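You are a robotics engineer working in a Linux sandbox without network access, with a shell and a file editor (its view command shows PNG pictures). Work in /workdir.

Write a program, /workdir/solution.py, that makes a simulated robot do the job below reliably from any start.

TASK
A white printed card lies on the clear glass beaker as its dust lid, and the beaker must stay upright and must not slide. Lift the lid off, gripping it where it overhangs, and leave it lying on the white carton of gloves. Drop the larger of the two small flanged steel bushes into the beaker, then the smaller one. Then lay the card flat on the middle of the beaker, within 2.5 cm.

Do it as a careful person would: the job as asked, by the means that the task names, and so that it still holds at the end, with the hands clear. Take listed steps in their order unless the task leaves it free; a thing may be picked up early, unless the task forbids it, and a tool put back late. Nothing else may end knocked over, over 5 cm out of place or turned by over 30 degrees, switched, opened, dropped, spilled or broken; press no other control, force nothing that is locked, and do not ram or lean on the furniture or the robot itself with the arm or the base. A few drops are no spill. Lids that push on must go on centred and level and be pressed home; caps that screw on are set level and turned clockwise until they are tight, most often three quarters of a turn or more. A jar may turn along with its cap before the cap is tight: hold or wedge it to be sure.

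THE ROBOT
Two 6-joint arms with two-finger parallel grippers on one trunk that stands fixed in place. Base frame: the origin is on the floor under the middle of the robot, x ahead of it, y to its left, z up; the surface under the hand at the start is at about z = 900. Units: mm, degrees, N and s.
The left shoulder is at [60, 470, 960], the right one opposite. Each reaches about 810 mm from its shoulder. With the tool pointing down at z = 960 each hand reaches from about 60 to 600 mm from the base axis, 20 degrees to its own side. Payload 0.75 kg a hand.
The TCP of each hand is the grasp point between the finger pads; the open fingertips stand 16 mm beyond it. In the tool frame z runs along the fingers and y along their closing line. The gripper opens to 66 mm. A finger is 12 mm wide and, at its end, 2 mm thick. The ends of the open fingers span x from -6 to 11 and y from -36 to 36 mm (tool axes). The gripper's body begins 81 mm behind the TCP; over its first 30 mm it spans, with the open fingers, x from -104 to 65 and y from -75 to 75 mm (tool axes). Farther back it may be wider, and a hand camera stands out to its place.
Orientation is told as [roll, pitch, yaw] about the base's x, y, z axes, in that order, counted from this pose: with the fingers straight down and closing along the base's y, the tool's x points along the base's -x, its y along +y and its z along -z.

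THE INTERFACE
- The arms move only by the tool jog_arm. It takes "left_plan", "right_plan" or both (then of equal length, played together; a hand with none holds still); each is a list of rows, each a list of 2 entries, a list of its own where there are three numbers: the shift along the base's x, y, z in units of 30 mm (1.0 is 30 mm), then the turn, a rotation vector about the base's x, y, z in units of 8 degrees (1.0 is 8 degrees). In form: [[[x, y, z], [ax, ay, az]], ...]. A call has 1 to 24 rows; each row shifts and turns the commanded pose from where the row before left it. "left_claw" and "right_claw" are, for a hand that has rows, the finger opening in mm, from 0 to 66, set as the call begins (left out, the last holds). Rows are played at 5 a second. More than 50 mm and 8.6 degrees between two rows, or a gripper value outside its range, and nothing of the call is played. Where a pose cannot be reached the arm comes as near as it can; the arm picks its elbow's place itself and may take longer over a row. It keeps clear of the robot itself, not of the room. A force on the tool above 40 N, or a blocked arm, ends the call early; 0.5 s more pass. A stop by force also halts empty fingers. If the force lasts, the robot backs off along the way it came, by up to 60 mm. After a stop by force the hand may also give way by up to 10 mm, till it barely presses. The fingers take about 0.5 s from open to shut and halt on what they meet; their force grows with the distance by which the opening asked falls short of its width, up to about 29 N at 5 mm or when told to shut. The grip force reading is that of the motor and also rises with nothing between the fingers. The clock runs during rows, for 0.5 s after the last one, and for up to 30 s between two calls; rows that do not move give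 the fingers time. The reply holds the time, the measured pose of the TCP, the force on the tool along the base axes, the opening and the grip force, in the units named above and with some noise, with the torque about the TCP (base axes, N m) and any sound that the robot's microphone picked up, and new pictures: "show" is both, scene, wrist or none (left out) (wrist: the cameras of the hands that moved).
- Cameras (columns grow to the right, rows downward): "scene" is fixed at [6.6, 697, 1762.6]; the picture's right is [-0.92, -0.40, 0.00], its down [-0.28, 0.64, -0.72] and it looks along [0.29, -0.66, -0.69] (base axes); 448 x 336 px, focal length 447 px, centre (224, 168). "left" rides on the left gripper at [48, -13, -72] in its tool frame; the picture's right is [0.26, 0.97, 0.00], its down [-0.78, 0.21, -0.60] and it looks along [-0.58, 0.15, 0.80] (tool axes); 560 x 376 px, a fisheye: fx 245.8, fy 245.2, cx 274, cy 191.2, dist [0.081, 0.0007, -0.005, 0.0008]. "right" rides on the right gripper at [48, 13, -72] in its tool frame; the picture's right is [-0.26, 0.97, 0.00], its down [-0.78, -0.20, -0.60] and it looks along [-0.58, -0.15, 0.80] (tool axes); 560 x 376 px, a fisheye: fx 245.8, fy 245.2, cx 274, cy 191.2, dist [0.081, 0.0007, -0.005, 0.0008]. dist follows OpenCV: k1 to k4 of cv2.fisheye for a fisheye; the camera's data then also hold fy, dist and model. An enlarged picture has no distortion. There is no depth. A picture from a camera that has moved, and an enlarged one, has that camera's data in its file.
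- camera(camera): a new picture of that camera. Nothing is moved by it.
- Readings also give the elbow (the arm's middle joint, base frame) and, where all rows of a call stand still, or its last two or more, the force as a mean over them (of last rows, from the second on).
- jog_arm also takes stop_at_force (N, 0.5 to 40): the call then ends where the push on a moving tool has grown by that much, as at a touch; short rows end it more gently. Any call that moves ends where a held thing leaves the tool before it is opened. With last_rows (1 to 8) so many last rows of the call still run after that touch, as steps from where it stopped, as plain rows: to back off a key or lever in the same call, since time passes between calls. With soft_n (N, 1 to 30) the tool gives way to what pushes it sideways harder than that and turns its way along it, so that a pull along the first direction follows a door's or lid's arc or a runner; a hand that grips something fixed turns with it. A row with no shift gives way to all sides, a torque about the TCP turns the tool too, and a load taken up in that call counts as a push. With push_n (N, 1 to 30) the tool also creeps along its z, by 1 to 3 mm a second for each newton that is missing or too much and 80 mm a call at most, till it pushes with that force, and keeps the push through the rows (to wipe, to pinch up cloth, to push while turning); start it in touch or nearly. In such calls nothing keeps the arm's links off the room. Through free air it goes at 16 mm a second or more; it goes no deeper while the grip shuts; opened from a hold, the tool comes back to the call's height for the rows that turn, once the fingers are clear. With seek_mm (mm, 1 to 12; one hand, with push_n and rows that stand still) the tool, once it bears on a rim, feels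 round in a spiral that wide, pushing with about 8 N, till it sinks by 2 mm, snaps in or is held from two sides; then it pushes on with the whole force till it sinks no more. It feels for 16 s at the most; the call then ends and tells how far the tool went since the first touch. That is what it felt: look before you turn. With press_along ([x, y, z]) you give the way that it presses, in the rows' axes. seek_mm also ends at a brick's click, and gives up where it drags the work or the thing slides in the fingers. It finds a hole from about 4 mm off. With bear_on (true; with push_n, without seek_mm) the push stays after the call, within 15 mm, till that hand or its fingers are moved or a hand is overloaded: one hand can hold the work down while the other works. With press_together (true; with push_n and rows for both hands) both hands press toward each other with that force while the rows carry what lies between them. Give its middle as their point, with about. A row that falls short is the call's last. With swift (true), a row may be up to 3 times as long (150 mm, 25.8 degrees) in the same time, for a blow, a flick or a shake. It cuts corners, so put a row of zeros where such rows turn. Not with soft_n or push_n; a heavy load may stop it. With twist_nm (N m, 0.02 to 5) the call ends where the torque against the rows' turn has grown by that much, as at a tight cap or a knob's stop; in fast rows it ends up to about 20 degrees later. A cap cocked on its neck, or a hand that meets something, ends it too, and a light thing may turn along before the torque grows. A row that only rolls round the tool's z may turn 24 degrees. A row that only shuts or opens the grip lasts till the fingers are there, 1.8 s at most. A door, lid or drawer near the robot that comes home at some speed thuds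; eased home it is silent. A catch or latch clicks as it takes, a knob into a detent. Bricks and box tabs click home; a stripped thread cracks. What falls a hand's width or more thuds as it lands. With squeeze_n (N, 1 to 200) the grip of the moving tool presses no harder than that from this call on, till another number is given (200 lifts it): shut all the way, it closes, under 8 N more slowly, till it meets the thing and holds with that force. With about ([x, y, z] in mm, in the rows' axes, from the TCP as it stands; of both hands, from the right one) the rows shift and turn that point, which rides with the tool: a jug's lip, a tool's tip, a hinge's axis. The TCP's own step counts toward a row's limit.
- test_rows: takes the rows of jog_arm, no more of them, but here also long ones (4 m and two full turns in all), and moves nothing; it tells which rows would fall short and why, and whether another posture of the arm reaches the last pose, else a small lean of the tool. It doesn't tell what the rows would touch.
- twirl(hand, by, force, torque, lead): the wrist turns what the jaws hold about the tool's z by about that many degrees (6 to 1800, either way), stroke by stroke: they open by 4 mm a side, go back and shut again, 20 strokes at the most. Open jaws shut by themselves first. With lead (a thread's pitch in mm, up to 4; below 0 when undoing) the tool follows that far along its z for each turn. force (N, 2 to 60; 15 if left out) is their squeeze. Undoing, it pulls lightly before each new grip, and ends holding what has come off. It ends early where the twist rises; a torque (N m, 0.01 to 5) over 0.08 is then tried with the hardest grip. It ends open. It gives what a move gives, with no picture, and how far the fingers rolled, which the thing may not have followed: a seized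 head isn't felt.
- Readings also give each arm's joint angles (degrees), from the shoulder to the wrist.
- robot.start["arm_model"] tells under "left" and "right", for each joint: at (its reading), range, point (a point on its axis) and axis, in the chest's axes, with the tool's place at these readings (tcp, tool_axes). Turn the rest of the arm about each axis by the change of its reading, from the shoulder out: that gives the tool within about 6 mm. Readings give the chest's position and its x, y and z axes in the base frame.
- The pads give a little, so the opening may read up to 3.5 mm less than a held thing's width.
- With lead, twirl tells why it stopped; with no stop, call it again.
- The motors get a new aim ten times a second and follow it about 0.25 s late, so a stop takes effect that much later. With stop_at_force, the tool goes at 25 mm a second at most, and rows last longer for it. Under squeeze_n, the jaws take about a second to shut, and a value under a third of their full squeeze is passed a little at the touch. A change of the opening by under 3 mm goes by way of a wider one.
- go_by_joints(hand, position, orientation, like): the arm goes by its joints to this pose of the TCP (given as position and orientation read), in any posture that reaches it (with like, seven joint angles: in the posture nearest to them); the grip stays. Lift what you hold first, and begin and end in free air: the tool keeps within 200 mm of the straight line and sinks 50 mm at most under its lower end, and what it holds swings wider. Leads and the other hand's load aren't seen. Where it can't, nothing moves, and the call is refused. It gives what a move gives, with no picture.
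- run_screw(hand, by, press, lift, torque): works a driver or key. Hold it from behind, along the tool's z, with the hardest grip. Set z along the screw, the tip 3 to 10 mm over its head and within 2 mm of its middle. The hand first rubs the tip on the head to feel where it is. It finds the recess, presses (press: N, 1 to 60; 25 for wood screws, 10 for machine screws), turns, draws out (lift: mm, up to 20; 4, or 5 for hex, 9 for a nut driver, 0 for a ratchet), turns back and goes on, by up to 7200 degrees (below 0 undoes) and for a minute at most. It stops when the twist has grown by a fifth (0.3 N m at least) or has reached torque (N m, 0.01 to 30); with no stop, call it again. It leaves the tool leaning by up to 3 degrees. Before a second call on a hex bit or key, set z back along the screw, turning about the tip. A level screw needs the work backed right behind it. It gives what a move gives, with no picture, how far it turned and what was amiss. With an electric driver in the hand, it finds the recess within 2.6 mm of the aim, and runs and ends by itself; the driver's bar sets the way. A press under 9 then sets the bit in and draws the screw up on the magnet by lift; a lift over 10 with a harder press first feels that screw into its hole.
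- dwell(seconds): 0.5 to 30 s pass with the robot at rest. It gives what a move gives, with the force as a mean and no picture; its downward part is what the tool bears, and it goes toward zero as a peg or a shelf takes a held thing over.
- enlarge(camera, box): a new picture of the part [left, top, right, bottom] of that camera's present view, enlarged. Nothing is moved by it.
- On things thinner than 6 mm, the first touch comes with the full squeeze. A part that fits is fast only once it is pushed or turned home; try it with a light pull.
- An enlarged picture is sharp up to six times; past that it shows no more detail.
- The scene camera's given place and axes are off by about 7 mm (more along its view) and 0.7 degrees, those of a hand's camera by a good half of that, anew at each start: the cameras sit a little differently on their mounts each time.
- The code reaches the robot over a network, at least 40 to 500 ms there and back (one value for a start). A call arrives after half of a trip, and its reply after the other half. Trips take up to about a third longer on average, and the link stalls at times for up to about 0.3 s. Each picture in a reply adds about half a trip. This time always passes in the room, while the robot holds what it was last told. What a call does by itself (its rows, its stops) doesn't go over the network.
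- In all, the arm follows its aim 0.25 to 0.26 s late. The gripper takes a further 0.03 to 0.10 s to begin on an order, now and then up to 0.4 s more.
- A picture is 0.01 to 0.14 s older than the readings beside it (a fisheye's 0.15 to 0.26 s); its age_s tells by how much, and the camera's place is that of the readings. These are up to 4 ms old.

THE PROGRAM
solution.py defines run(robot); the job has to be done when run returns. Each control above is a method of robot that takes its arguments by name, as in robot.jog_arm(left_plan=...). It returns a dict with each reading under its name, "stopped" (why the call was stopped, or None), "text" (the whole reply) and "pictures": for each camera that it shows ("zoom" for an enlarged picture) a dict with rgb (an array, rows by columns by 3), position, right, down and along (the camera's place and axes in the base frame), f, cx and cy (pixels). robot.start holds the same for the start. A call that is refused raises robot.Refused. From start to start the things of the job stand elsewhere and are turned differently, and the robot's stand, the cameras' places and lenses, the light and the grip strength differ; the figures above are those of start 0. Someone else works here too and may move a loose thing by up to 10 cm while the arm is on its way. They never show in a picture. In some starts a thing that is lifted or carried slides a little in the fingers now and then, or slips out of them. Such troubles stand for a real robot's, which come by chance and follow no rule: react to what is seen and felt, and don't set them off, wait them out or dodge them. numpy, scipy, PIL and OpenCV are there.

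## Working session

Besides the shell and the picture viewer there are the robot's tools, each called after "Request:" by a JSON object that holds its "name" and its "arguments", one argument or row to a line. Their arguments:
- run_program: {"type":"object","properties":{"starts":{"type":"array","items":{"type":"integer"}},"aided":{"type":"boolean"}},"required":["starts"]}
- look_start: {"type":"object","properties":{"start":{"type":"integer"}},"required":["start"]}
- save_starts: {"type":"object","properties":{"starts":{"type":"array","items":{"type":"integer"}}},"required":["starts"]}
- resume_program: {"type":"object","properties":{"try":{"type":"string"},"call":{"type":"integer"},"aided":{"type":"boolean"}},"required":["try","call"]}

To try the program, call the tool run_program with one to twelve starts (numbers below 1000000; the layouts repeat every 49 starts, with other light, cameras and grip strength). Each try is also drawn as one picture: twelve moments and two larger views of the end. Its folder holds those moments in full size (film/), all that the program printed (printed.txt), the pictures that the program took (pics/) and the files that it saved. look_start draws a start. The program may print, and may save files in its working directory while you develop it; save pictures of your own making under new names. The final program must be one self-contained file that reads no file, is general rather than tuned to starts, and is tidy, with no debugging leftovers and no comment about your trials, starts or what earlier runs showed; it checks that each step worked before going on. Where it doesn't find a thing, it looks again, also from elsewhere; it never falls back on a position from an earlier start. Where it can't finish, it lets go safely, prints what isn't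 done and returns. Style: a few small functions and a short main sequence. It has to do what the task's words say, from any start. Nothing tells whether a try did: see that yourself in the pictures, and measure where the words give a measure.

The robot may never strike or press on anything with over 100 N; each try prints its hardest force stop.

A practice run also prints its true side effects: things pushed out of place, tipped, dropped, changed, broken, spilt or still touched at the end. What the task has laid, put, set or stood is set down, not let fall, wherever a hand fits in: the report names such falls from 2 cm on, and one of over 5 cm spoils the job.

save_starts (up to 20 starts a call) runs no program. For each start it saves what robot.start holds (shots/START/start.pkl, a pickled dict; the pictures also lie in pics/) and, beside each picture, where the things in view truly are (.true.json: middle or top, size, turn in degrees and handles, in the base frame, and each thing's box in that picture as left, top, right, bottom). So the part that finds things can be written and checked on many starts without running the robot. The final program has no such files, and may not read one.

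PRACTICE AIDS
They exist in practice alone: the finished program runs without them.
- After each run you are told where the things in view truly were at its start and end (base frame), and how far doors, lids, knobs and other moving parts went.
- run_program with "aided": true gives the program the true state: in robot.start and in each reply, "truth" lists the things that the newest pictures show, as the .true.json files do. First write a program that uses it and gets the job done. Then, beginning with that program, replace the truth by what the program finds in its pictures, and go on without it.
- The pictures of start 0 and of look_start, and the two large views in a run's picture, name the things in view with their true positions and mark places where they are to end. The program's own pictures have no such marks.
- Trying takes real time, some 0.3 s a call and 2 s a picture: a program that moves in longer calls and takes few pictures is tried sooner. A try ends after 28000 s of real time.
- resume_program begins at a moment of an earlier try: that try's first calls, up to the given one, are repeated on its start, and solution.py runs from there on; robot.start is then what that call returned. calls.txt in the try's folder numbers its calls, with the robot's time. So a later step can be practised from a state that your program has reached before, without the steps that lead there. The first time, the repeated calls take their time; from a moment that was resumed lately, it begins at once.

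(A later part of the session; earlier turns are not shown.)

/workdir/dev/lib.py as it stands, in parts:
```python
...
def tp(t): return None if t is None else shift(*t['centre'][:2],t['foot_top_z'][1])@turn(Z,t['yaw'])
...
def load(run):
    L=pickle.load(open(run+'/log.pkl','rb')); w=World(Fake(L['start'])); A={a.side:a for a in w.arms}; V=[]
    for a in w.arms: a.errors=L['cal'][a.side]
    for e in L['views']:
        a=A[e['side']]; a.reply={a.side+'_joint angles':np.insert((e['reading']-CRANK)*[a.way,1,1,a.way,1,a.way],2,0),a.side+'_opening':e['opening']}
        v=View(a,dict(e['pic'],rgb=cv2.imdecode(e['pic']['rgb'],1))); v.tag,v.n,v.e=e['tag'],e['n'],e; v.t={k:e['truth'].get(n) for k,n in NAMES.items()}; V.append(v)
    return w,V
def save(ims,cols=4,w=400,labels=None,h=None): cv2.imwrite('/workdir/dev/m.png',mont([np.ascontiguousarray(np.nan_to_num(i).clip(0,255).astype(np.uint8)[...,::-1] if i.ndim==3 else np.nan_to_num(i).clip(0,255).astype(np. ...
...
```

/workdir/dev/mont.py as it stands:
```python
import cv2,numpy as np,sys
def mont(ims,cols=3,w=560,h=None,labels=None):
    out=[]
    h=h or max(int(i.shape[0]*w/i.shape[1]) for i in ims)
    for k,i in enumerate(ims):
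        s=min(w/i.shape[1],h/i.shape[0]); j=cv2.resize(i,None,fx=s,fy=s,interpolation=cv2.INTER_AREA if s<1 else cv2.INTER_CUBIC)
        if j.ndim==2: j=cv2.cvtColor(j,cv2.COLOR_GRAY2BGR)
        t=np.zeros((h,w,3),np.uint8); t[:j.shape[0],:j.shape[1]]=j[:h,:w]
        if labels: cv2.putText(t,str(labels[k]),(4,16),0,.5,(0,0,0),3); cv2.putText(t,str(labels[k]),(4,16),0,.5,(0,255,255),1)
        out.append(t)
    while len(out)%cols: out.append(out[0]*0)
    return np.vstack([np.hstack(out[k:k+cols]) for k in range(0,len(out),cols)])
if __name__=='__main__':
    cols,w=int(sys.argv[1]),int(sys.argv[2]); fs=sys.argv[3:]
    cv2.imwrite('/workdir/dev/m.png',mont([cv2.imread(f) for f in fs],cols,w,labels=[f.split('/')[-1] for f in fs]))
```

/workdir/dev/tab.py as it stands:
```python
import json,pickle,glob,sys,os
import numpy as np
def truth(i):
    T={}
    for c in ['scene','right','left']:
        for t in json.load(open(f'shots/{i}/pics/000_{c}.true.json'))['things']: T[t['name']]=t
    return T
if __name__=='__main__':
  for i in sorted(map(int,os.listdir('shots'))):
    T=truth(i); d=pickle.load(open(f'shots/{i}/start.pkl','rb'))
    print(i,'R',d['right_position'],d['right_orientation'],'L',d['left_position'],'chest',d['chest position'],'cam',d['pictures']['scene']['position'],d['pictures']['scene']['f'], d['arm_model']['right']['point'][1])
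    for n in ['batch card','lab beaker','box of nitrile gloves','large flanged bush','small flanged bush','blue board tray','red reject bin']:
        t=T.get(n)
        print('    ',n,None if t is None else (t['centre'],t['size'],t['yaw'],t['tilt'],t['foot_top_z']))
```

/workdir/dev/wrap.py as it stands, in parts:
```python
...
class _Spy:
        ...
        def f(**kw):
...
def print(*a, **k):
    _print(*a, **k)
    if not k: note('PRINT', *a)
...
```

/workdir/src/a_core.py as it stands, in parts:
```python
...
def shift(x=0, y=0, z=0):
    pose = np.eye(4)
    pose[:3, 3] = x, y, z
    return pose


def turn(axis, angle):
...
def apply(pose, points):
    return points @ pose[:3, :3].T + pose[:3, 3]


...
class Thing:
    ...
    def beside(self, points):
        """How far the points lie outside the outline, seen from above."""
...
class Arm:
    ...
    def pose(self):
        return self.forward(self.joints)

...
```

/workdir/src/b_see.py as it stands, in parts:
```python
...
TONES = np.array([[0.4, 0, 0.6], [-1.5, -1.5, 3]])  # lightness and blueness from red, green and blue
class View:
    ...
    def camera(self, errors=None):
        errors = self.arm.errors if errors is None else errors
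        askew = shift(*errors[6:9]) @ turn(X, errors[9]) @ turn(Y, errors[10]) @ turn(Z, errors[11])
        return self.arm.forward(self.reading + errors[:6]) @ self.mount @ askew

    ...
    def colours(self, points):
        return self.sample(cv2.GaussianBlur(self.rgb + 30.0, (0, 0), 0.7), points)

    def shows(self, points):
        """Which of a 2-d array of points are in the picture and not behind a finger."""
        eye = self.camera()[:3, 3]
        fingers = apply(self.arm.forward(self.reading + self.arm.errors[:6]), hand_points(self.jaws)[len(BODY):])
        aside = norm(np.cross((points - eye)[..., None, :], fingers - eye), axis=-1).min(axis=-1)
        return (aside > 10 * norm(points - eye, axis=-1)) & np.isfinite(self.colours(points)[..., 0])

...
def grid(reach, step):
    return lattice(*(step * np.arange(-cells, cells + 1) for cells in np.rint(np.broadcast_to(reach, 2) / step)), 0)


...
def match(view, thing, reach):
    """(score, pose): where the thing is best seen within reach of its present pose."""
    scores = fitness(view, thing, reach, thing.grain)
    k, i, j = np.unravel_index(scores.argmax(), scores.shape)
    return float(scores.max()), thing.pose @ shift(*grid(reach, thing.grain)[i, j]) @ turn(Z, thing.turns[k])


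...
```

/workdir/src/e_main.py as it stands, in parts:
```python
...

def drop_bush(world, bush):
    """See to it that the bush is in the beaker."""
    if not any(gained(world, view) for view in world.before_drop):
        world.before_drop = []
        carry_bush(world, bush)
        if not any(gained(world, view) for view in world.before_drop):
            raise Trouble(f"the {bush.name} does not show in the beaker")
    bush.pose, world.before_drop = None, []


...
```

```bash
cd /workdir && cat runs/015_start6/printed.txt; grep -vE "^\s*[0-9.]+ +[0-9]+ +(#|miss)" runs/015_start6/notes.txt | cut -c1-190 | head -130
```

```text
Trouble: the right camera has too few good views of the card
Trouble: the card is nowhere to be seen
Done.
   0.0    0         T batch card [481.0, 38.0, 996.0] -29.0 0
   0.0    0         T box of nitrile gloves [380.0, -194.0, 933.0] -152.0 0
   0.0    0         T large flanged bush [387.0, 29.0, 911.0] -173.0 0
   0.0    0         T lab beaker [482.0, 40.0, 947.0] -119.0 0
   0.0    0         T small flanged bush [239.0, 352.0, 910.0] 43.0 0
   0.0    0 > locate (., card, 995)
   0.0    0 > survey (.)
  58.0   71 < survey () -> None cpu 0.3
  58.0   74 > inspect (., card<[488.5  38.  997. ] 0.0> ERR[7.5 0.  0. ])
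  68.3   85 < match (view#30, card<[488.5  38.  997. ] 0.0> ERR[7.5 0.  0. ]) -> (0.69, <[473.3  61.9 997. ] -30.0>) cpu 0.1
  84.0  101 < match (view#34, card<[488.5  38.  997. ] 0.0> ERR[7.5 0.  0. ]) -> (0.61, <[495.   53.2 997. ] 58.0>) cpu 0.1
  84.0  101 < inspect (card<[488.5  38.  997. ] 0.0> ERR[7.5 0.  0. ]) -> None cpu 0.4
  84.0  101 > inspect (., card<[470.9 453.1 997. ] 0.0> ERR[-10.1 415.1   0. ])
 103.1  119 < match (view#39, card<[470.9 453.1 997. ] 0.0> ERR[-10.1 415.1   0. ]) -> (0.48, <[549.1 522.6 997. ] 86.0>) cpu 0.1
 120.8  136 < match (view#44, card<[470.9 453.1 997. ] 0.0> ERR[-10.1 415.1   0. ]) -> (0.55, <[546.9 487.8 997. ] -80.0>) cpu 0.1
 120.8  136 < inspect (card<[470.9 453.1 997. ] 0.0> ERR[-10.1 415.1   0. ]) -> None cpu 0.4
 120.8  136 > inspect (., card<[ 690.2 -380.   997. ] 0.0> ERR[ 209.2 -418.     0. ])
 138.3  150 < match (view#49, card<[ 690.2 -380.   997. ] 0.0> ERR[ 209.2 -418.     0. ]) -> (0.71, <[ 774.8 -323.5  997. ] -90.0>) cpu 0.1
 138.3  150 < inspect (card<[ 774.8 -323.5  997. ] -90.0> ERR[ 293.8 -361.5    0. ]) -> view#49 cpu 0.3
 138.3  150 < locate (card<[ 774.8 -323.5  997. ] -90.0> ERR[ 293.8 -361.5    0. ]) -> view#49 cpu 4.4
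 144.9  154 > calibrate ((right, left), card<[ 774.8 -323.5  997. ] -90.0> ERR[ 293.8 -361.5    0. ])
 149.8  159 < match (view#53, card<[ 774.8 -323.5  997. ] -90.0> ERR[ 293.8 -361.5    0. ]) -> (0.74, <[ 785.7 -340.9  997. ] -6.0>) cpu 0.1
 149.8  159 < adjust (card<[ 780.9 -342.5  997. ] -2.5> ERR[ 299.9 -380.5    0. ]) -> None cpu 0.1
 163.6  170 < match (view#57, card<[ 780.9 -342.5  997. ] -2.5> ERR[ 299.9 -380.5    0. ]) -> (0.67, <[ 771.6 -307.3  997. ] -2.5>) cpu 0.1
 171.8  178 < match (view#60, card<[ 780.9 -342.5  997. ] -2.5> ERR[ 299.9 -380.5    0. ]) -> (0.67, <[ 779.3 -381.5  997. ] -2.5>) cpu 0.1
 181.3  187 < match (view#63, card<[ 780.9 -342.5  997. ] -2.5> ERR[ 299.9 -380.5    0. ]) -> (0.67, <[ 742.3 -280.   997. ] -86.5>) cpu 0.1
 193.7  197 < match (view#67, card<[ 780.9 -342.5  997. ] -2.5> ERR[ 299.9 -380.5    0. ]) -> (0.61, <[ 773.2 -370.4  997. ] -4.5>) cpu 0.1
 206.2  207 < match (view#71, card<[ 780.9 -342.5  997. ] -2.5> ERR[ 299.9 -380.5    0. ]) -> (0.72, <[ 791.8 -342.9  997. ] -0.5>) cpu 0.1
 206.2  207 < adjust (card<[ 777.9 -342.7  997. ] -1.3> ERR[ 296.9 -380.7    0. ]) -> None cpu 0.1
 211.2  213 < match (view#73, card<[ 777.9 -342.7  997. ] -1.3> ERR[ 296.9 -380.7    0. ]) -> (0.64, <[ 768.2 -292.6  997. ] -1.3>) cpu 0.1
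 219.1  220 < match (view#76, card<[ 777.9 -342.7  997. ] -1.3> ERR[ 296.9 -380.7    0. ]) -> (0.64, <[ 792.4 -375.7  997. ] 0.7>) cpu 0.1
 238.5  238 < match (view#81, card<[ 777.9 -342.7  997. ] -1.3> ERR[ 296.9 -380.7    0. ]) -> (0.60, <[ 765.4 -412.   997. ] 22.7>) cpu 0.1
 245.0  246 < match (view#84, card<[ 777.9 -342.7  997. ] -1.3> ERR[ 296.9 -380.7    0. ]) -> (0.66, <[ 754.1 -340.   997. ] -1.3>) cpu 0.1
 256.2  256 < match (view#87, card<[ 777.9 -342.7  997. ] -1.3> ERR[ 296.9 -380.7    0. ]) -> (0.66, <[ 775.2 -366.6  997. ] -3.3>) cpu 0.1
 262.5  263 < match (view#90, card<[ 777.9 -342.7  997. ] -1.3> ERR[ 296.9 -380.7    0. ]) -> (0.77, <[ 796.4 -386.6  997. ] 0.7>) cpu 0.1
 262.5  263 < adjust (card<[ 784.6 -294.1  997. ] -15.0> ERR[ 303.6 -332.1    0. ]) -> None cpu 0.2
 271.4  272 < match (view#93, card<[ 784.6 -294.1  997. ] -15.0> ERR[ 303.6 -332.1    0. ]) -> (0.53, <[ 837.1 -240.7  997. ] 71.0>) cpu 0.1
 278.7  280 < match (view#96, card<[ 784.6 -294.1  997. ] -15.0> ERR[ 303.6 -332.1    0. ]) -> (0.57, <[ 831.8 -302.3  997. ] 59.0>) cpu 0.1
 278.7  280 ! calibrate TROUBLE the right camera has too few good views of the card
 278.7  280 PRINT Trouble: the right camera has too few good views of the card
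 278.7  280 > locate (., card, 995)
 278.7  280 > survey (.)
 336.4  344 < survey () -> None cpu 0.3
 336.4  348 > inspect (., card<[506.   40.9 997. ] 0.0> ERR[25.   2.9  0. ])
 346.6  358 < match (view#126, card<[506.   40.9 997. ] 0.0> ERR[25.   2.9  0. ]) -> (0.58, <[475.6  62.6 997. ] -28.0>) cpu 0.1
 362.3  372 < match (view#130, card<[506.   40.9 997. ] 0.0> ERR[25.   2.9  0. ]) -> (0.63, <[503.8  21.4 997. ] -30.0>) cpu 0.1
 362.3  372 < inspect (card<[506.   40.9 997. ] 0.0> ERR[25.   2.9  0. ]) -> None cpu 0.4
 362.3  372 > inspect (., card<[450.5 447.2 997. ] 0.0> ERR[-30.5 409.2   0. ])
 370.2  380 < match (view#133, card<[450.5 447.2 997. ] 0.0> ERR[-30.5 409.2   0. ]) -> (0.54, <[552.5 518.9 997. ] -86.0>) cpu 0.1
 389.3  397 < match (view#138, card<[450.5 447.2 997. ] 0.0> ERR[-30.5 409.2   0. ]) -> (0.58, <[559.  445.1 997. ] 72.0>) cpu 0.1
 389.3  397 < inspect (card<[450.5 447.2 997. ] 0.0> ERR[-30.5 409.2   0. ]) -> None cpu 0.4
 389.3  397 > inspect (., card<[ 310.2 -228.   997. ] 0.0> ERR[-170.8 -266.     0. ])
 407.5  414 < match (view#144, card<[ 310.2 -228.   997. ] 0.0> ERR[-170.8 -266.     0. ]) -> (0.54, <[ 349.2 -217.1  997. ] 22.0>) cpu 0.1
 423.8  428 < match (view#148, card<[ 310.2 -228.   997. ] 0.0> ERR[-170.8 -266.     0. ]) -> (0.62, <[ 331.9 -212.8  997. ] 26.0>) cpu 0.1
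 423.8  428 < inspect (card<[ 310.2 -228.   997. ] 0.0> ERR[-170.8 -266.     0. ]) -> None cpu 0.4
 423.8  428 > inspect (., card<[ 324.8 -140.3  997. ] 0.0> ERR[-156.2 -178.3    0. ])
 428.9  434 < match (view#150, card<[ 324.8 -140.3  997. ] 0.0> ERR[-156.2 -178.3    0. ]) -> (0.61, <[ 344.3 -203.3  997. ] 26.0>) cpu 0.1
 444.4  448 < match (view#154, card<[ 324.8 -140.3  997. ] 0.0> ERR[-156.2 -178.3    0. ]) -> (0.58, <[ 346.5 -203.3  997. ] 26.0>) cpu 0.1
 444.4  448 < inspect (card<[ 324.8 -140.3  997. ] 0.0> ERR[-156.2 -178.3    0. ]) -> None cpu 0.4
 444.4  448 ! locate TROUBLE the card is nowhere to be seen
 444.4  448 PRINT Trouble: the card is nowhere to be seen
 444.4  448 > locate (., card, 995)
 444.4  448 > survey (.)
 499.8  517 < survey () -> None cpu 0.2
 499.8  520 > inspect (., card<[491.4  49.7 997. ] 0.0> ERR[10.4 11.7  0. ])
 508.4  528 < match (view#183, card<[491.4  49.7 997. ] 0.0> ERR[10.4 11.7  0. ]) -> (0.63, <[471.8  64.9 997. ] -30.0>) cpu 0.1
 524.2  543 < match (view#187, card<[491.4  49.7 997. ] 0.0> ERR[10.4 11.7  0. ]) -> (0.60, <[537. -22. 997.] 56.0>) cpu 0.1
 524.2  543 < inspect (card<[491.4  49.7 997. ] 0.0> ERR[10.4 11.7  0. ]) -> None cpu 0.3
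 524.2  543 > inspect (., card<[383.2 -14.6 997. ] 0.0> ERR[-97.8 -52.6   0. ])
 544.8  562 < match (view#193, card<[383.2 -14.6 997. ] 0.0> ERR[-97.8 -52.6   0. ]) -> (0.97, <[483.1  46.2 997. ] -32.0>) cpu 0.1
 544.8  562 < inspect (card<[483.1  46.2 997. ] -32.0> ERR[2.1 8.2 0. ]) -> view#193 cpu 0.3
 544.8  562 < locate (card<[483.1  46.2 997. ] -32.0> ERR[2.1 8.2 0. ]) -> view#193 cpu 2.8
 552.4  568 > calibrate ((right, left), card<[483.1  46.2 997. ] -32.0> ERR[2.1 8.2 0. ])
 559.0  576 < match (view#198, card<[483.1  46.2 997. ] -32.0> ERR[2.1 8.2 0. ]) -> (0.93, <[477.6  49.6 997. ] -34.0>) cpu 0.1
 559.0  576 < adjust (card<[481.3  36.9 997. ] -30.6> ERR[ 0.3 -1.1  0. ]) -> None cpu 0.0
 574.6  594 < match (view#202, card<[481.3  36.9 997. ] -30.6> ERR[ 0.3 -1.1  0. ]) -> (0.98, <[479.   45.9 997. ] -28.6>) cpu 0.1
 574.6  594 < adjust (card<[475.8  37.6 997. ] -28.9> ERR[-5.2 -0.4  0. ]) -> None cpu 0.1
 582.4  605 < match (view#205, card<[475.8  37.6 997. ] -28.9> ERR[-5.2 -0.4  0. ]) -> (0.95, <[485.8  19.7 997. ] -28.9>) cpu 0.1
 582.4  605 < adjust (card<[477.7  32.2 997. ] -28.8> ERR[-3.3 -5.8  0. ]) -> None cpu 0.1
 595.5  619 < match (view#209, card<[477.7  32.2 997. ] -28.8> ERR[-3.3 -5.8  0. ]) -> (0.98, <[476.6  30.2 997. ] -28.8>) cpu 0.1
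 595.5  619 < adjust (card<[478.8  33.8 997. ] -28.7> ERR[-2.2 -4.2  0. ]) -> None cpu 0.1
 608.7  633 < match (view#213, card<[478.8  33.8 997. ] -28.7> ERR[-2.2 -4.2  0. ]) -> (0.97, <[481.7  34.7 997. ] -26.7>) cpu 0.1
 608.7  633 < adjust (card<[478.8  34.3 997. ] -28.9> ERR[-2.2 -3.7  0. ]) -> None cpu 0.1
 621.2  647 < match (view#217, card<[478.8  34.3 997. ] -28.9> ERR[-2.2 -3.7  0. ]) -> (0.98, <[481.9  40.  997. ] -26.9>) cpu 0.1
 621.2  647 < adjust (card<[479.2  34.7 997. ] -29.0> ERR[-1.8 -3.3  0. ]) -> None cpu 0.2
 630.3  657 < match (view#220, card<[479.2  34.7 997. ] -29.0> ERR[-1.8 -3.3  0. ]) -> (0.97, <[480.3  36.6 997. ] -27.0>) cpu 0.1
 630.3  657 < adjust (card<[479.2  35.  997. ] -28.9> ERR[-1.8 -3.   0. ]) -> None cpu 0.2
 639.0  666 < match (view#223, card<[479.2  35.  997. ] -28.9> ERR[-1.8 -3.   0. ]) -> (0.98, <[479.2  35.  997. ] -28.9>) cpu 0.1
 639.0  667 < adjust (card<[479.5  35.2 997. ] -29.0> ERR[-1.5 -2.8  0. ]) -> None cpu 0.2
 650.9  679 < match (view#227, card<[479.5  35.2 997. ] -29.0> ERR[-1.5 -2.8  0. ]) -> (0.70, <[470.8  59.9 997. ] -31.0>) cpu 0.1
 650.9  679 < adjust (card<[475.1  38.8 997. ] -28.5> ERR[-5.9  0.8  0. ]) -> None cpu 0.3
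 667.2  693 < match (view#231, card<[475.1  38.8 997. ] -28.5> ERR[-5.9  0.8  0. ]) -> (0.65, <[505.8  27.1 997. ] -26.5>) cpu 0.1
 675.6  702 < match (view#234, card<[475.1  38.8 997. ] -28.5> ERR[-5.9  0.8  0. ]) -> (0.96, <[475.1  38.8 997. ] -26.5>) cpu 0.1
 675.6  702 < adjust (card<[483.8  31.6 997. ] -29.5> ERR[ 2.8 -6.4  0. ]) -> None cpu 0.4
 684.3  709 < match (view#237, card<[483.8  31.6 997. ] -29.5> ERR[ 2.8 -6.4  0. ]) -> (0.97, <[487.5  29.5 997. ] -29.5>) cpu 0.1
 684.3  710 < adjust (card<[484.4  31.1 997. ] -29.5> ERR[ 3.4 -6.9  0. ]) -> None cpu 0.3
 695.0  719 < match (view#240, card<[484.4  31.1 997. ] -29.5> ERR[ 3.4 -6.9  0. ]) -> (0.98, <[487.3  31.9 997. ] -27.5>) cpu 0.1
 695.0  720 < adjust (card<[486.2  29.5 997. ] -29.5> ERR[ 5.2 -8.5  0. ]) -> None cpu 0.4
 700.9  726 < match (view#242, card<[486.2  29.5 997. ] -29.5> ERR[ 5.2 -8.5  0. ]) -> (0.96, <[489.9  27.4 997. ] -29.5>) cpu 0.1
 700.9  726 < adjust (card<[484.6  30.9 997. ] -29.4> ERR[ 3.6 -7.1  0. ]) -> None cpu 0.4
 709.2  734 < match (view#245, card<[484.6  30.9 997. ] -29.4> ERR[ 3.6 -7.1  0. ]) -> (0.98, <[484.6  30.9 997. ] -29.4>) cpu 0.1
 709.2  735 < adjust (card<[484.6  30.9 997. ] -29.3> ERR[ 3.6 -7.1  0. ]) -> None cpu 0.5
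 719.0  743 < match (view#248, card<[484.6  30.9 997. ] -29.3> ERR[ 3.6 -7.1  0. ]) -> (0.98, <[483.8  33.8 997. ] -27.3>) cpu 0.1
 719.0  744 < adjust (card<[483.9  31.5 997. ] -29.3> ERR[ 2.9 -6.5  0. ]) -> None cpu 0.5
 727.1  752 < match (view#251, card<[483.9  31.5 997. ] -29.3> ERR[ 2.9 -6.5  0. ]) -> (0.98, <[483.9  31.5 997. ] -29.3>) cpu 0.1
 727.1  753 < adjust (card<[483.7  31.6 997. ] -29.3> ERR[ 2.7 -6.4  0. ]) -> None cpu 0.5
 732.4  758 < calibrate (card<[483.7  31.6 997. ] -29.3> ERR[ 2.7 -6.4  0. ]) -> None cpu 6.4
 732.4  758 > locate (., card<[483.7  31.6 997. ] -29.3> ERR[ 2.7 -6.4  0. ], 995)
 732.4  758 > inspect (., card<[483.7  31.6 997. ] -29.3> ERR[ 2.7 -6.4  0. ])
 737.7  765 < match (view#254, card<[483.7  31.6 997. ] -29.3> ERR[ 2.7 -6.4  0. ]) -> (0.98, <[483.7  31.6 997. ] -29.3>) cpu 0.1
 737.7  765 < inspect (card<[483.7  31.6 997. ] -29.3> ERR[ 2.7 -6.4  0. ]) -> view#254 cpu 0.2
 737.7  765 < locate (card<[483.7  31.6 997. ] -29.3> ERR[ 2.7 -6.4  0. ]) -> view#254 cpu 0.2
 737.7  765 > locate (., large bush)
 737.7  769 > inspect (., large bush<[391.  23. 922.] 0.0> ERR[ 4. -6.  0.])
 746.6  778 < match (view#256, large bush<[391.  23. 922.] 0.0> ERR[ 4. -6.  0.]) -> (0.83, <[390.  23. 922.] 0.0>) cpu 0.1
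 746.6  778 < inspect (large bush<[390.  23. 922.] 0.0> ERR[ 3. -6.  0.]) -> view#256 cpu 0.2
 746.6  778 < locate (large bush<[390.  23. 922.] 0.0> ERR[ 3. -6.  0.]) -> view#256 cpu 4.3
 746.6  778 > locate (., small bush)
 746.6  782 > inspect (., small bush<[243. 347. 920.] 0.0> ERR[ 4. -5.  0.])
 757.9  793 < match (view#259, small bush<[243. 347. 920.] 0.0> ERR[ 4. -5.  0.]) -> (0.93, <[242.5 347.  920. ] 0.0>) cpu 0.1
 757.9  793 < inspect (small bush<[242.5 347.  920. ] 0.0> ERR[ 3.5 -5.   0. ]) -> view#259 cpu 0.2
 757.9  793 < locate (small bush<[242.5 347.  920. ] 0.0> ERR[ 3.5 -5.   0. ]) -> view#259 cpu 3.7
 757.9  793 > locate (., carton)
 757.9  794 > inspect (., carton<[ 385. -198.  966.] 0.0> ERR[ 5. -4.  0.])
 769.6  806 < match (view#262, carton<[ 385. -198.  966.] 0.0> ERR[ 5. -4.  0.]) -> (0.97, <[ 381.7 -198.   966. ] 30.0>) cpu 0.1
 769.6  806 < inspect (carton<[ 381.7 -198.   966. ] 30.0> ERR[ 1.7 -4.   0. ]) -> view#262 cpu 0.2
 769.6  806 < locate (carton<[ 381.7 -198.   966. ] 30.0> ERR[ 1.7 -4.   0. ]) -> view#262 cpu 1.6
 769.6  806 > locate (., carton<[ 381.7 -198.   966. ] 30.0> ERR[ 1.7 -4.   0. ])
 769.6  806 > inspect (., carton<[ 381.7 -198.   966. ] 30.0> ERR[ 1.7 -4.   0. ])
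 771.7  809 < match (view#264, carton<[ 381.7 -198.   966. ] 30.0> ERR[ 1.7 -4.   0. ]) -> (0.98, <[ 378.8 -199.7  966. ] 28.0>) cpu 0.1
```

```bash
cd /workdir && grep NEG runs/015_*/notes.txt | awk '{print $1,$NF}' | sort | uniq -c; cat dev/mc.py; ps aux | grep python | head
```

```text
      1 runs/015_start14/notes.txt: False
      1 runs/015_start14/notes.txt: True
      2 runs/015_start20/notes.txt: True
      1 runs/015_start24/notes.txt: False
      1 runs/015_start24/notes.txt: True
      2 runs/015_start27/notes.txt: True
      2 runs/015_start29/notes.txt: True
      2 runs/015_start31/notes.txt: True
      2 runs/015_start32/notes.txt: True
      2 runs/015_start33/notes.txt: False
      1 runs/015_start34/notes.txt: False
      1 runs/015_start34/notes.txt: True
      1 runs/015_start35/notes.txt: False
      1 runs/015_start35/notes.txt: True
      1 runs/015_start36/notes.txt: False
      1 runs/015_start36/notes.txt: True
      1 runs/015_start6/notes.txt: False
      1 runs/015_start6/notes.txt: True
from lib import *
os.chdir('/workdir'); rng=np.random.default_rng(int(sys.argv[1])); n=0
for rep in range(4):
  for i in range(37):
    w=true_world(i); T=truth(i); front=T['green pass bin']['centre'][0]-90 if 'green pass bin' in T else 220
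    for k in range(50):
        b=w.bushes[rng.integers(2)]; a=rng.uniform(0,360); r=rng.uniform(30,100); p=shift(r*cos(a),r*sin(a))@b.pose
        c=((p[:2,3]-PLAN[0,0,:2])/CELL).astype(int)
        if p[0,3]>215 and w.clutter[c[0],c[1]]==0 and all(t.beside(p[:3,3])>b.width/2+15 for t in (w.beaker,w.carton,*w.bushes) if t is not b): break
    b.pose=p; n+=1
    if b is w.bushes[1]: w.bushes[0].pose=None
    try: plan_bush(w,b)
    except Trouble: print(i,b.name,p[:2,3],'beaker',w.beaker.middle[:2],[round(float(t.beside(p[:3,3]))) for t in (w.beaker,w.carton)],[(a.side[0],approach(w,a,[*b.middle[:2],919],b.width+18,b)[0]<1e9,approach(w,a,w.beaker.middle+[0,0,30],b.width+6,b)[0]<1e9) for a in w.arms],flush=True)
print('n',n)
agent     4804  0.0  0.0   4320  2700 ?        S    00:19   0:00 grep python
```

```bash
cd /workdir/dev && cat > w1.py <<'E'
from lib import *
w,V=load('../runs/015_start6')
S=[v for v in V if v.n in (30,34,126,130,183,187,193,227,231,234,49,53)]
save([v.rgb for v in S],4,400,[f'{v.n} {v.arm.side}' for v in S],300)
for v in S: print(v.n,v.reading, v.rgb.shape)
print([a.errors for a in w.arms])
E
python w1.py
```

```text
30 [-26.5  19.2  57.9 -35.9  72.5 -80.4] (560, 560, 3)
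34 [-70.   -4.  114.6  91.7  35.8 131.9] (560, 560, 3)
49 [-8.2 23.1 52.1 32.8 70.8 86. ] (560, 560, 3)
53 [ 7.5 32.7 43.6 16.3 61.3 56. ] (560, 560, 3)
126 [-25.2  22.6  53.  -35.9  74.6 -80.4] (560, 560, 3)
130 [-66.4  -3.2 113.7  92.2  32.7 132.9] (560, 560, 3)
183 [-24.8  18.6  58.5 -36.5  73.4 -79.3] (560, 560, 3)
187 [-68.5  -5.8 116.4  91.8  34.5 132.4] (560, 560, 3)
193 [ 52.   21.1  43.4   6.   83.2 130.1] (560, 560, 3)
227 [-27.9  18.4  61.5 -36.2  68.9 -79.5] (560, 560, 3)
231 [-70.3  -1.  114.8  97.4  35.3 130.7] (560, 560, 3)
234 [-18.3  26.5  59.7 -36.5  77.  142.4] (560, 560, 3)
[array([-0.5,  0.1,  0. , -0.5,  0.6, -3.4,  0.1,  3.5,  7.6, -0.4, -0.2, -0.2]), array([ 1.2, -0.3,  0.1, -4.7, -1.5,  0.9,  0.2,  0.5, -1.7,  0.3,  0.2,  0.2])]
```

View /workdir/dev/m.png

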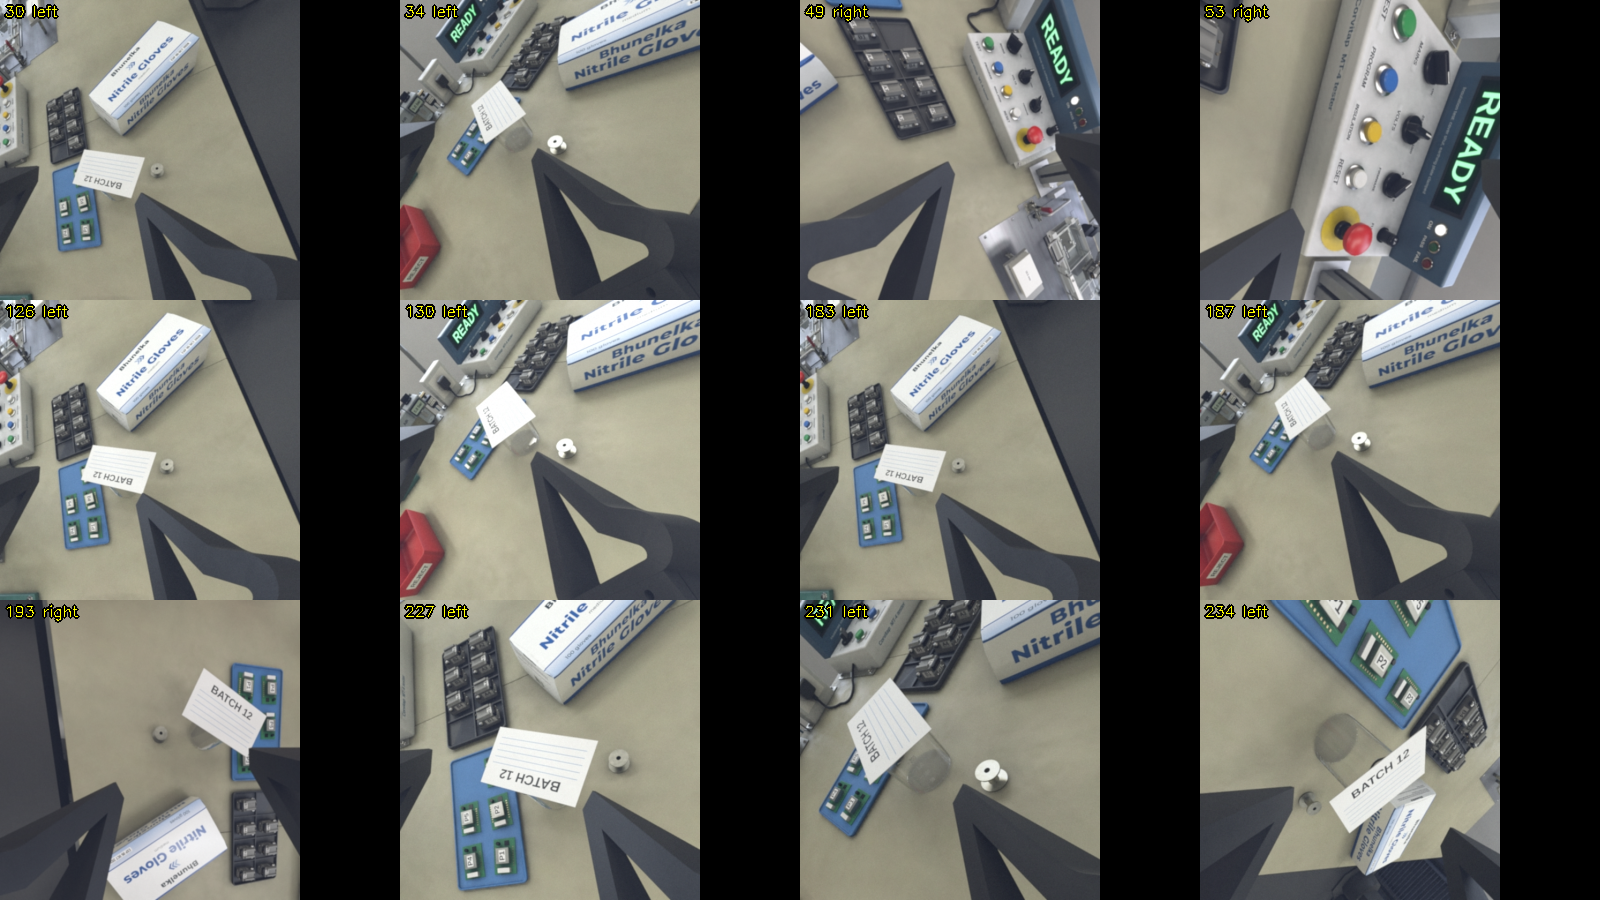

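```bash
cd /workdir/dev && cat > w2.py <<'E'
from lib import *
import re
res=[]
for run in sorted(glob.glob('../runs/01[45]_*')):
    w,V=load(run); byn={v.n:v for v in V}
    txt=open(run+'/notes.txt').read(); txt=txt[:txt.index('< calibrate')]
    out=[]
    for m in re.finditer(r'< match \(view#(\d+), card<\[([^\]]*)\] ([-0-9.]+)>.*-> \(([0-9.]+)',txt):
        v=byn[int(m[1])]; v.arm.errors=v.e['errors']; card=replace(w.card,pose=shift(*map(float,m[2].split()))@turn(Z,float(m[3])))
        if abs(v.arm.errors).max()>0 and float(m[4])>0.85: continue
        r=[(match(v,replace(card,pose=shift(z=dz)@card.pose),110 if 'inspect' in v.tag else 80),dz) for dz in range(-40,41,10)]
        (s,p),dz=max(r,key=lambda x:x[0][0]); T=tp(v.t['card'])
        true=norm((card.pose-T)[:2,3])<130
        out.append('%s%s>%.2f(%d)'%('' if true else 'F',m[4],s,dz))
    print(run[8:],' '.join(out),flush=True)
E
python w2.py
```

```text
014_start19 0.98>0.98(0) 0.91>0.98(-20) 0.98>0.98(0)
014_start20 0.97>0.97(10) 0.96>0.99(-10) 0.81>0.98(10) 0.98>0.98(0) 0.85>0.97(-10)
014_start21 0.96>0.96(0) 0.94>0.98(-10) 0.59>0.97(20) 0.97>0.97(0)
014_start22 0.96>0.97(0) 0.73>0.97(20) 0.64>0.98(-20) 0.97>0.97(0)
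014_start23 0.98>0.98(0) 0.98>0.98(0) 0.94>0.97(-10)
014_start24 0.95>0.98(-10) 0.95>0.98(-10) 0.76>0.98(10) 0.91>0.98(-20) 0.66>0.97(10)
014_start25 0.92>0.97(10) 0.98>0.98(0) 0.86>0.97(10) 0.84>0.97(-10)
014_start26 0.97>0.97(10) 0.98>0.98(0) 0.74>0.97(-20) 0.97>0.97(0) 0.76>0.81(40)
014_start27 0.97>0.97(-10) 0.97>0.97(0) 0.96>0.97(-10)
014_start28 0.97>0.97(0) 0.98>0.98(0) 0.52>0.98(20) 0.58>0.91(-30) 0.96>0.98(-10)
014_start29 0.77>0.96(20) 0.75>0.96(-10) F0.61>0.70(20) F0.61>0.78(40) F0.59>0.84(-10) F0.53>0.67(40) F0.60>0.74(40) F0.75>0.75(0) 0.78>0.96(20) 0.52>0.98(20) F0.60>0.69(20) F0.62>0.78(40) F0.56>0.84(-10) F0.53>0.67(40) F0.60>0.74(-40) F0.75>0.75(0) 0.77>0.96(20) 0.74>0.96(-20) F0.58>0.68(40) F0.61>0.77(40) 0.96>0.96(0) 0.80>0.96(20) 0.96>0.98(10)
014_start30 0.97>0.97(0) 0.95>0.97(10) 0.98>0.98(0)
015_start14 0.89>0.97(10) 0.89>0.97(10) 0.70>0.90(20) 0.53>0.91(-20) 0.58>0.83(30) 0.52>0.95(-20) 0.67>0.91(20) 0.70>0.91(20) 0.68>0.95(-20) 0.61>0.80(40) 0.55>0.94(-20) 0.75>0.91(-10) 0.68>0.95(10) 0.95>0.97(10) 0.89>0.97(10) 0.85>0.97(-10) 0.70>0.92(20) 0.53>0.90(-20) 0.57>0.85(30) 0.54>0.95(-20) 0.70>0.90(20)
015_start20 0.95>0.98(10) 0.95>0.99(-10) 0.77>0.98(10) 0.96>0.98(10) 0.71>0.97(-10)
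015_start24 0.90>0.98(-20) 0.95>0.98(-10) 0.73>0.98(10) 0.90>0.98(-10) 0.65>0.97(10)
015_start27 0.98>0.98(-10) 0.97>0.97(-10) 0.94>0.96(-10)
015_start29 0.78>0.96(20) 0.87>0.98(20) 0.95>0.97(10)
015_start31 0.94>0.97(-10) 0.98>0.98(0) 0.96>0.98(-10) 0.67>0.96(10)
015_start32 0.95>0.97(-10) 0.89>0.94(-10) 0.66>0.95(30) 0.93>0.97(-10) 0.58>0.95(10) 0.75>0.96(10)
015_start33 0.65>0.98(20) 0.97>0.97(10) 0.97>0.98(-10) 0.69>0.98(20) 0.94>0.97(10)
015_start34 0.80>0.97(-20) 0.92>0.98(-20) 0.82>0.98(10) 0.70>0.97(-20) 0.66>0.97(10)
015_start35 0.96>0.98(10) 0.99>0.99(0) 0.95>0.98(10)
015_start36 0.96>0.97(10) 0.95>0.98(10) 0.68>0.98(-20) 0.97>0.97(10)
015_start6 0.69>0.97(-30) 0.61>0.87(20) F0.48>0.57(-20) F0.55>0.63(30) F0.71>0.75(40) F0.74>0.75(10) F0.67>0.69(30) F0.67>0.72(-10) F0.67>0.72(30) F0.61>0.69(20) F0.72>0.74(10) F0.64>0.71(-10) F0.64>0.70(-20) F0.60>0.71(-10) F0.66>0.75(-10) F0.66>0.72(-10) F0.77>0.78(0) F0.53>0.61(-20) F0.57>0.64(-10) 0.58>0.97(-30) 0.63>0.89(20) F0.54>0.57(40) F0.58>0.58(0) F0.54>0.74(40) F0.62>0.73(-40) F0.61>0.75(40) F0.58>0.77(30) 0.63>0.97(-30) 0.60>0.86(20) 0.97>0.97(10) 0.93>0.98(10) 0.70>0.98(-30) 0.65>0.95(20)
```

```bash
cd /workdir/dev && cat > w3.py <<'E'
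from lib import *
ims=[];lab=[]
for run in ['015_start20','015_start27','015_start31','015_start32']:
    w,V=load('../runs/'+run)
    for i,v in enumerate(V):
        if v.tag=='neg0' and V[i-1].tag!='neg0':
            b=replace(w.beaker,pose=tp(v.t['beaker'])); floor=apply(b.pose@shift(z=15-95),grid(33,1))
            j=max(k for k in range(i) if V[k].tag.startswith('drop_bush'))
            for u in (V[j],V[i-1],v,V[i+1]): ims.append(u.colours(apply(b.pose@shift(z=15-95),grid(50,.4)))-30); lab.append(f'{run[9:]} {u.n} {u.tag[:5]}')
            for a,c in ((V[j],V[i-1]),(v,V[i+1])):
                ch=np.nan_to_num(np.log(c.colours(floor)/a.colours(floor))@TONES.T); ch=norm(ch-np.median(ch,axis=(0,1)),axis=-1)*a.shows(floor)*c.shows(floor)
                ims.append(np.dstack([ch*500]*3)); lab.append('%.2f'%ndimage.minimum_filter(ch,4).max())
            print(run,(v.camera()-V[i+1].camera())[:3,3],v.reading-V[i+1].reading)
save(ims,12,150,lab,150)
E
python w3.py
```

```text
015_start20 [-0.1  2.3 -5.1] [ 0.2  0.7 -0.4 -0.1  0.1  0.4]
015_start20 [-0.5  0.2  1.2] [ 0.   0.  -0.2  0.   0.1 -0.1]
015_start27 [-0.   1.6 -3.6] [ 0.2  0.4  0.2 -0.1 -0.1  0.4]
015_start27 [-0.3  1.4 -4.5] [ 0.1  0.2  0.3 -0.1 -0.4  0.1]
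015_start31 [-2.1  1.1 -3.9] [ 0.3  0.1  0.4 -0.2  0.1  0.5]
015_start31 [-0.7  2.2  2.4] [ 0.  -0.6  0.5  0.1  0.  -0.2]
015_start32 [ 1.2 -1.7 -2.3] [-0.1  0.5 -0.4 -0.1  0.1  0.1]
015_start32 [0.9 0.3 1.4] [ 0.   0.1 -0.2  0.   0.   0.2]
```

View /workdir/dev/m.png

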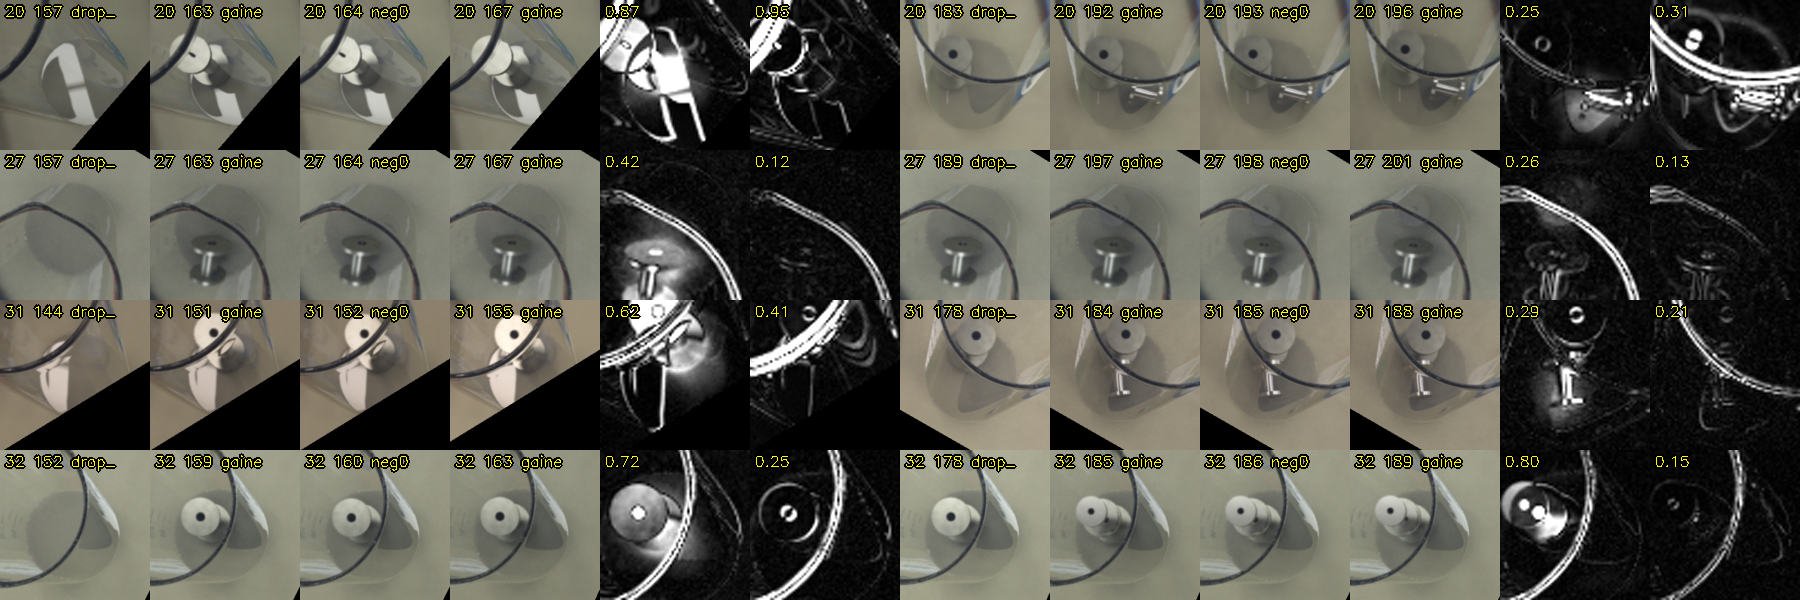

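```bash
cd /workdir/dev && cat > w4.py <<'E'
from lib import *
def diff(a,c,b,tol=3,size=4):
    floor=apply(b.pose@shift(z=15-95),grid(33,1))
    A,C=(np.log(v.colours(floor))@TONES.T for v in (a,c))
    eye=c.camera()[:3,3]; mouth=floor+(eye-floor)*80/(eye[2]-floor[0,0,2])
    ok=a.shows(floor)*c.shows(floor)*(abs(b.beside(mouth))>4)
    C=C-np.median((C-A)[ok],axis=0)
    ch=np.min([norm(np.nan_to_num(C-np.roll(A,(i,j),(0,1))),axis=-1) for i in range(-tol,tol+1) for j in range(-tol,tol+1)],axis=0)*ok
    return ch
ims=[];lab=[];R=[]
for run in sorted(glob.glob('../runs/015_*')):
    w,V=load(run); txt=open(run+'/notes.txt').read()
    import re
    B=[np.array(list(map(float,m.split()))) for m in re.findall(r'< locate \(beaker<\[([^\]]*)\]',txt)]
    k=0
    for i,v in enumerate(V):
        if v.tag=='neg0' and V[i-1].tag!='neg0':
            b=replace(w.beaker,pose=shift(*B[0]))
            j=max(k for k in range(i) if V[k].tag.startswith('drop_bush'))
            r=[]
            for a,c in ((V[j],V[i-1]),(v,V[i+1])):
                for tol,size in ((0,4),(1,3),(1,4),(2,3),(2,4)):
                    ch=diff(a,c,b,tol); r.append(ndimage.minimum_filter(ch,size).max())
                for tol,size in ((0,9),(1,7),(1,9),(2,7),(2,9),(2,11)):
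                    ch=diff(a,c,b,tol); r.append(ndimage.median_filter(ch,size).max())
                ims.append(np.dstack([ch*800]*3)); lab.append(run[17:]+' %.2f'%r[-1])
            R.append(np.reshape(r,(2,-1)))
R=np.array(R); np.set_printoptions(precision=3); print('pos',np.sort(R[:,0],axis=0)[:4],'\nneg',np.sort(R[:,1],axis=0)[::-1][:4],sep='\n')
save(ims,12,130,lab,130)
E
python w4.py
```

```text
pos
[[0.138 0.143 0.133 0.135 0.122 0.14  0.137 0.127 0.129 0.122 0.091]
 [0.169 0.147 0.136 0.142 0.13  0.178 0.147 0.133 0.135 0.131 0.126]
 [0.186 0.185 0.172 0.174 0.166 0.185 0.177 0.172 0.168 0.163 0.139]
 [0.189 0.213 0.176 0.209 0.175 0.225 0.234 0.203 0.206 0.189 0.154]]

neg
[[0.173 0.175 0.104 0.092 0.058 0.353 0.168 0.085 0.062 0.054 0.053]
 [0.09  0.073 0.066 0.069 0.042 0.176 0.07  0.064 0.059 0.042 0.039]
 [0.076 0.064 0.048 0.044 0.031 0.132 0.056 0.05  0.048 0.033 0.025]
 [0.074 0.062 0.031 0.038 0.027 0.128 0.042 0.036 0.034 0.03  0.025]]
```

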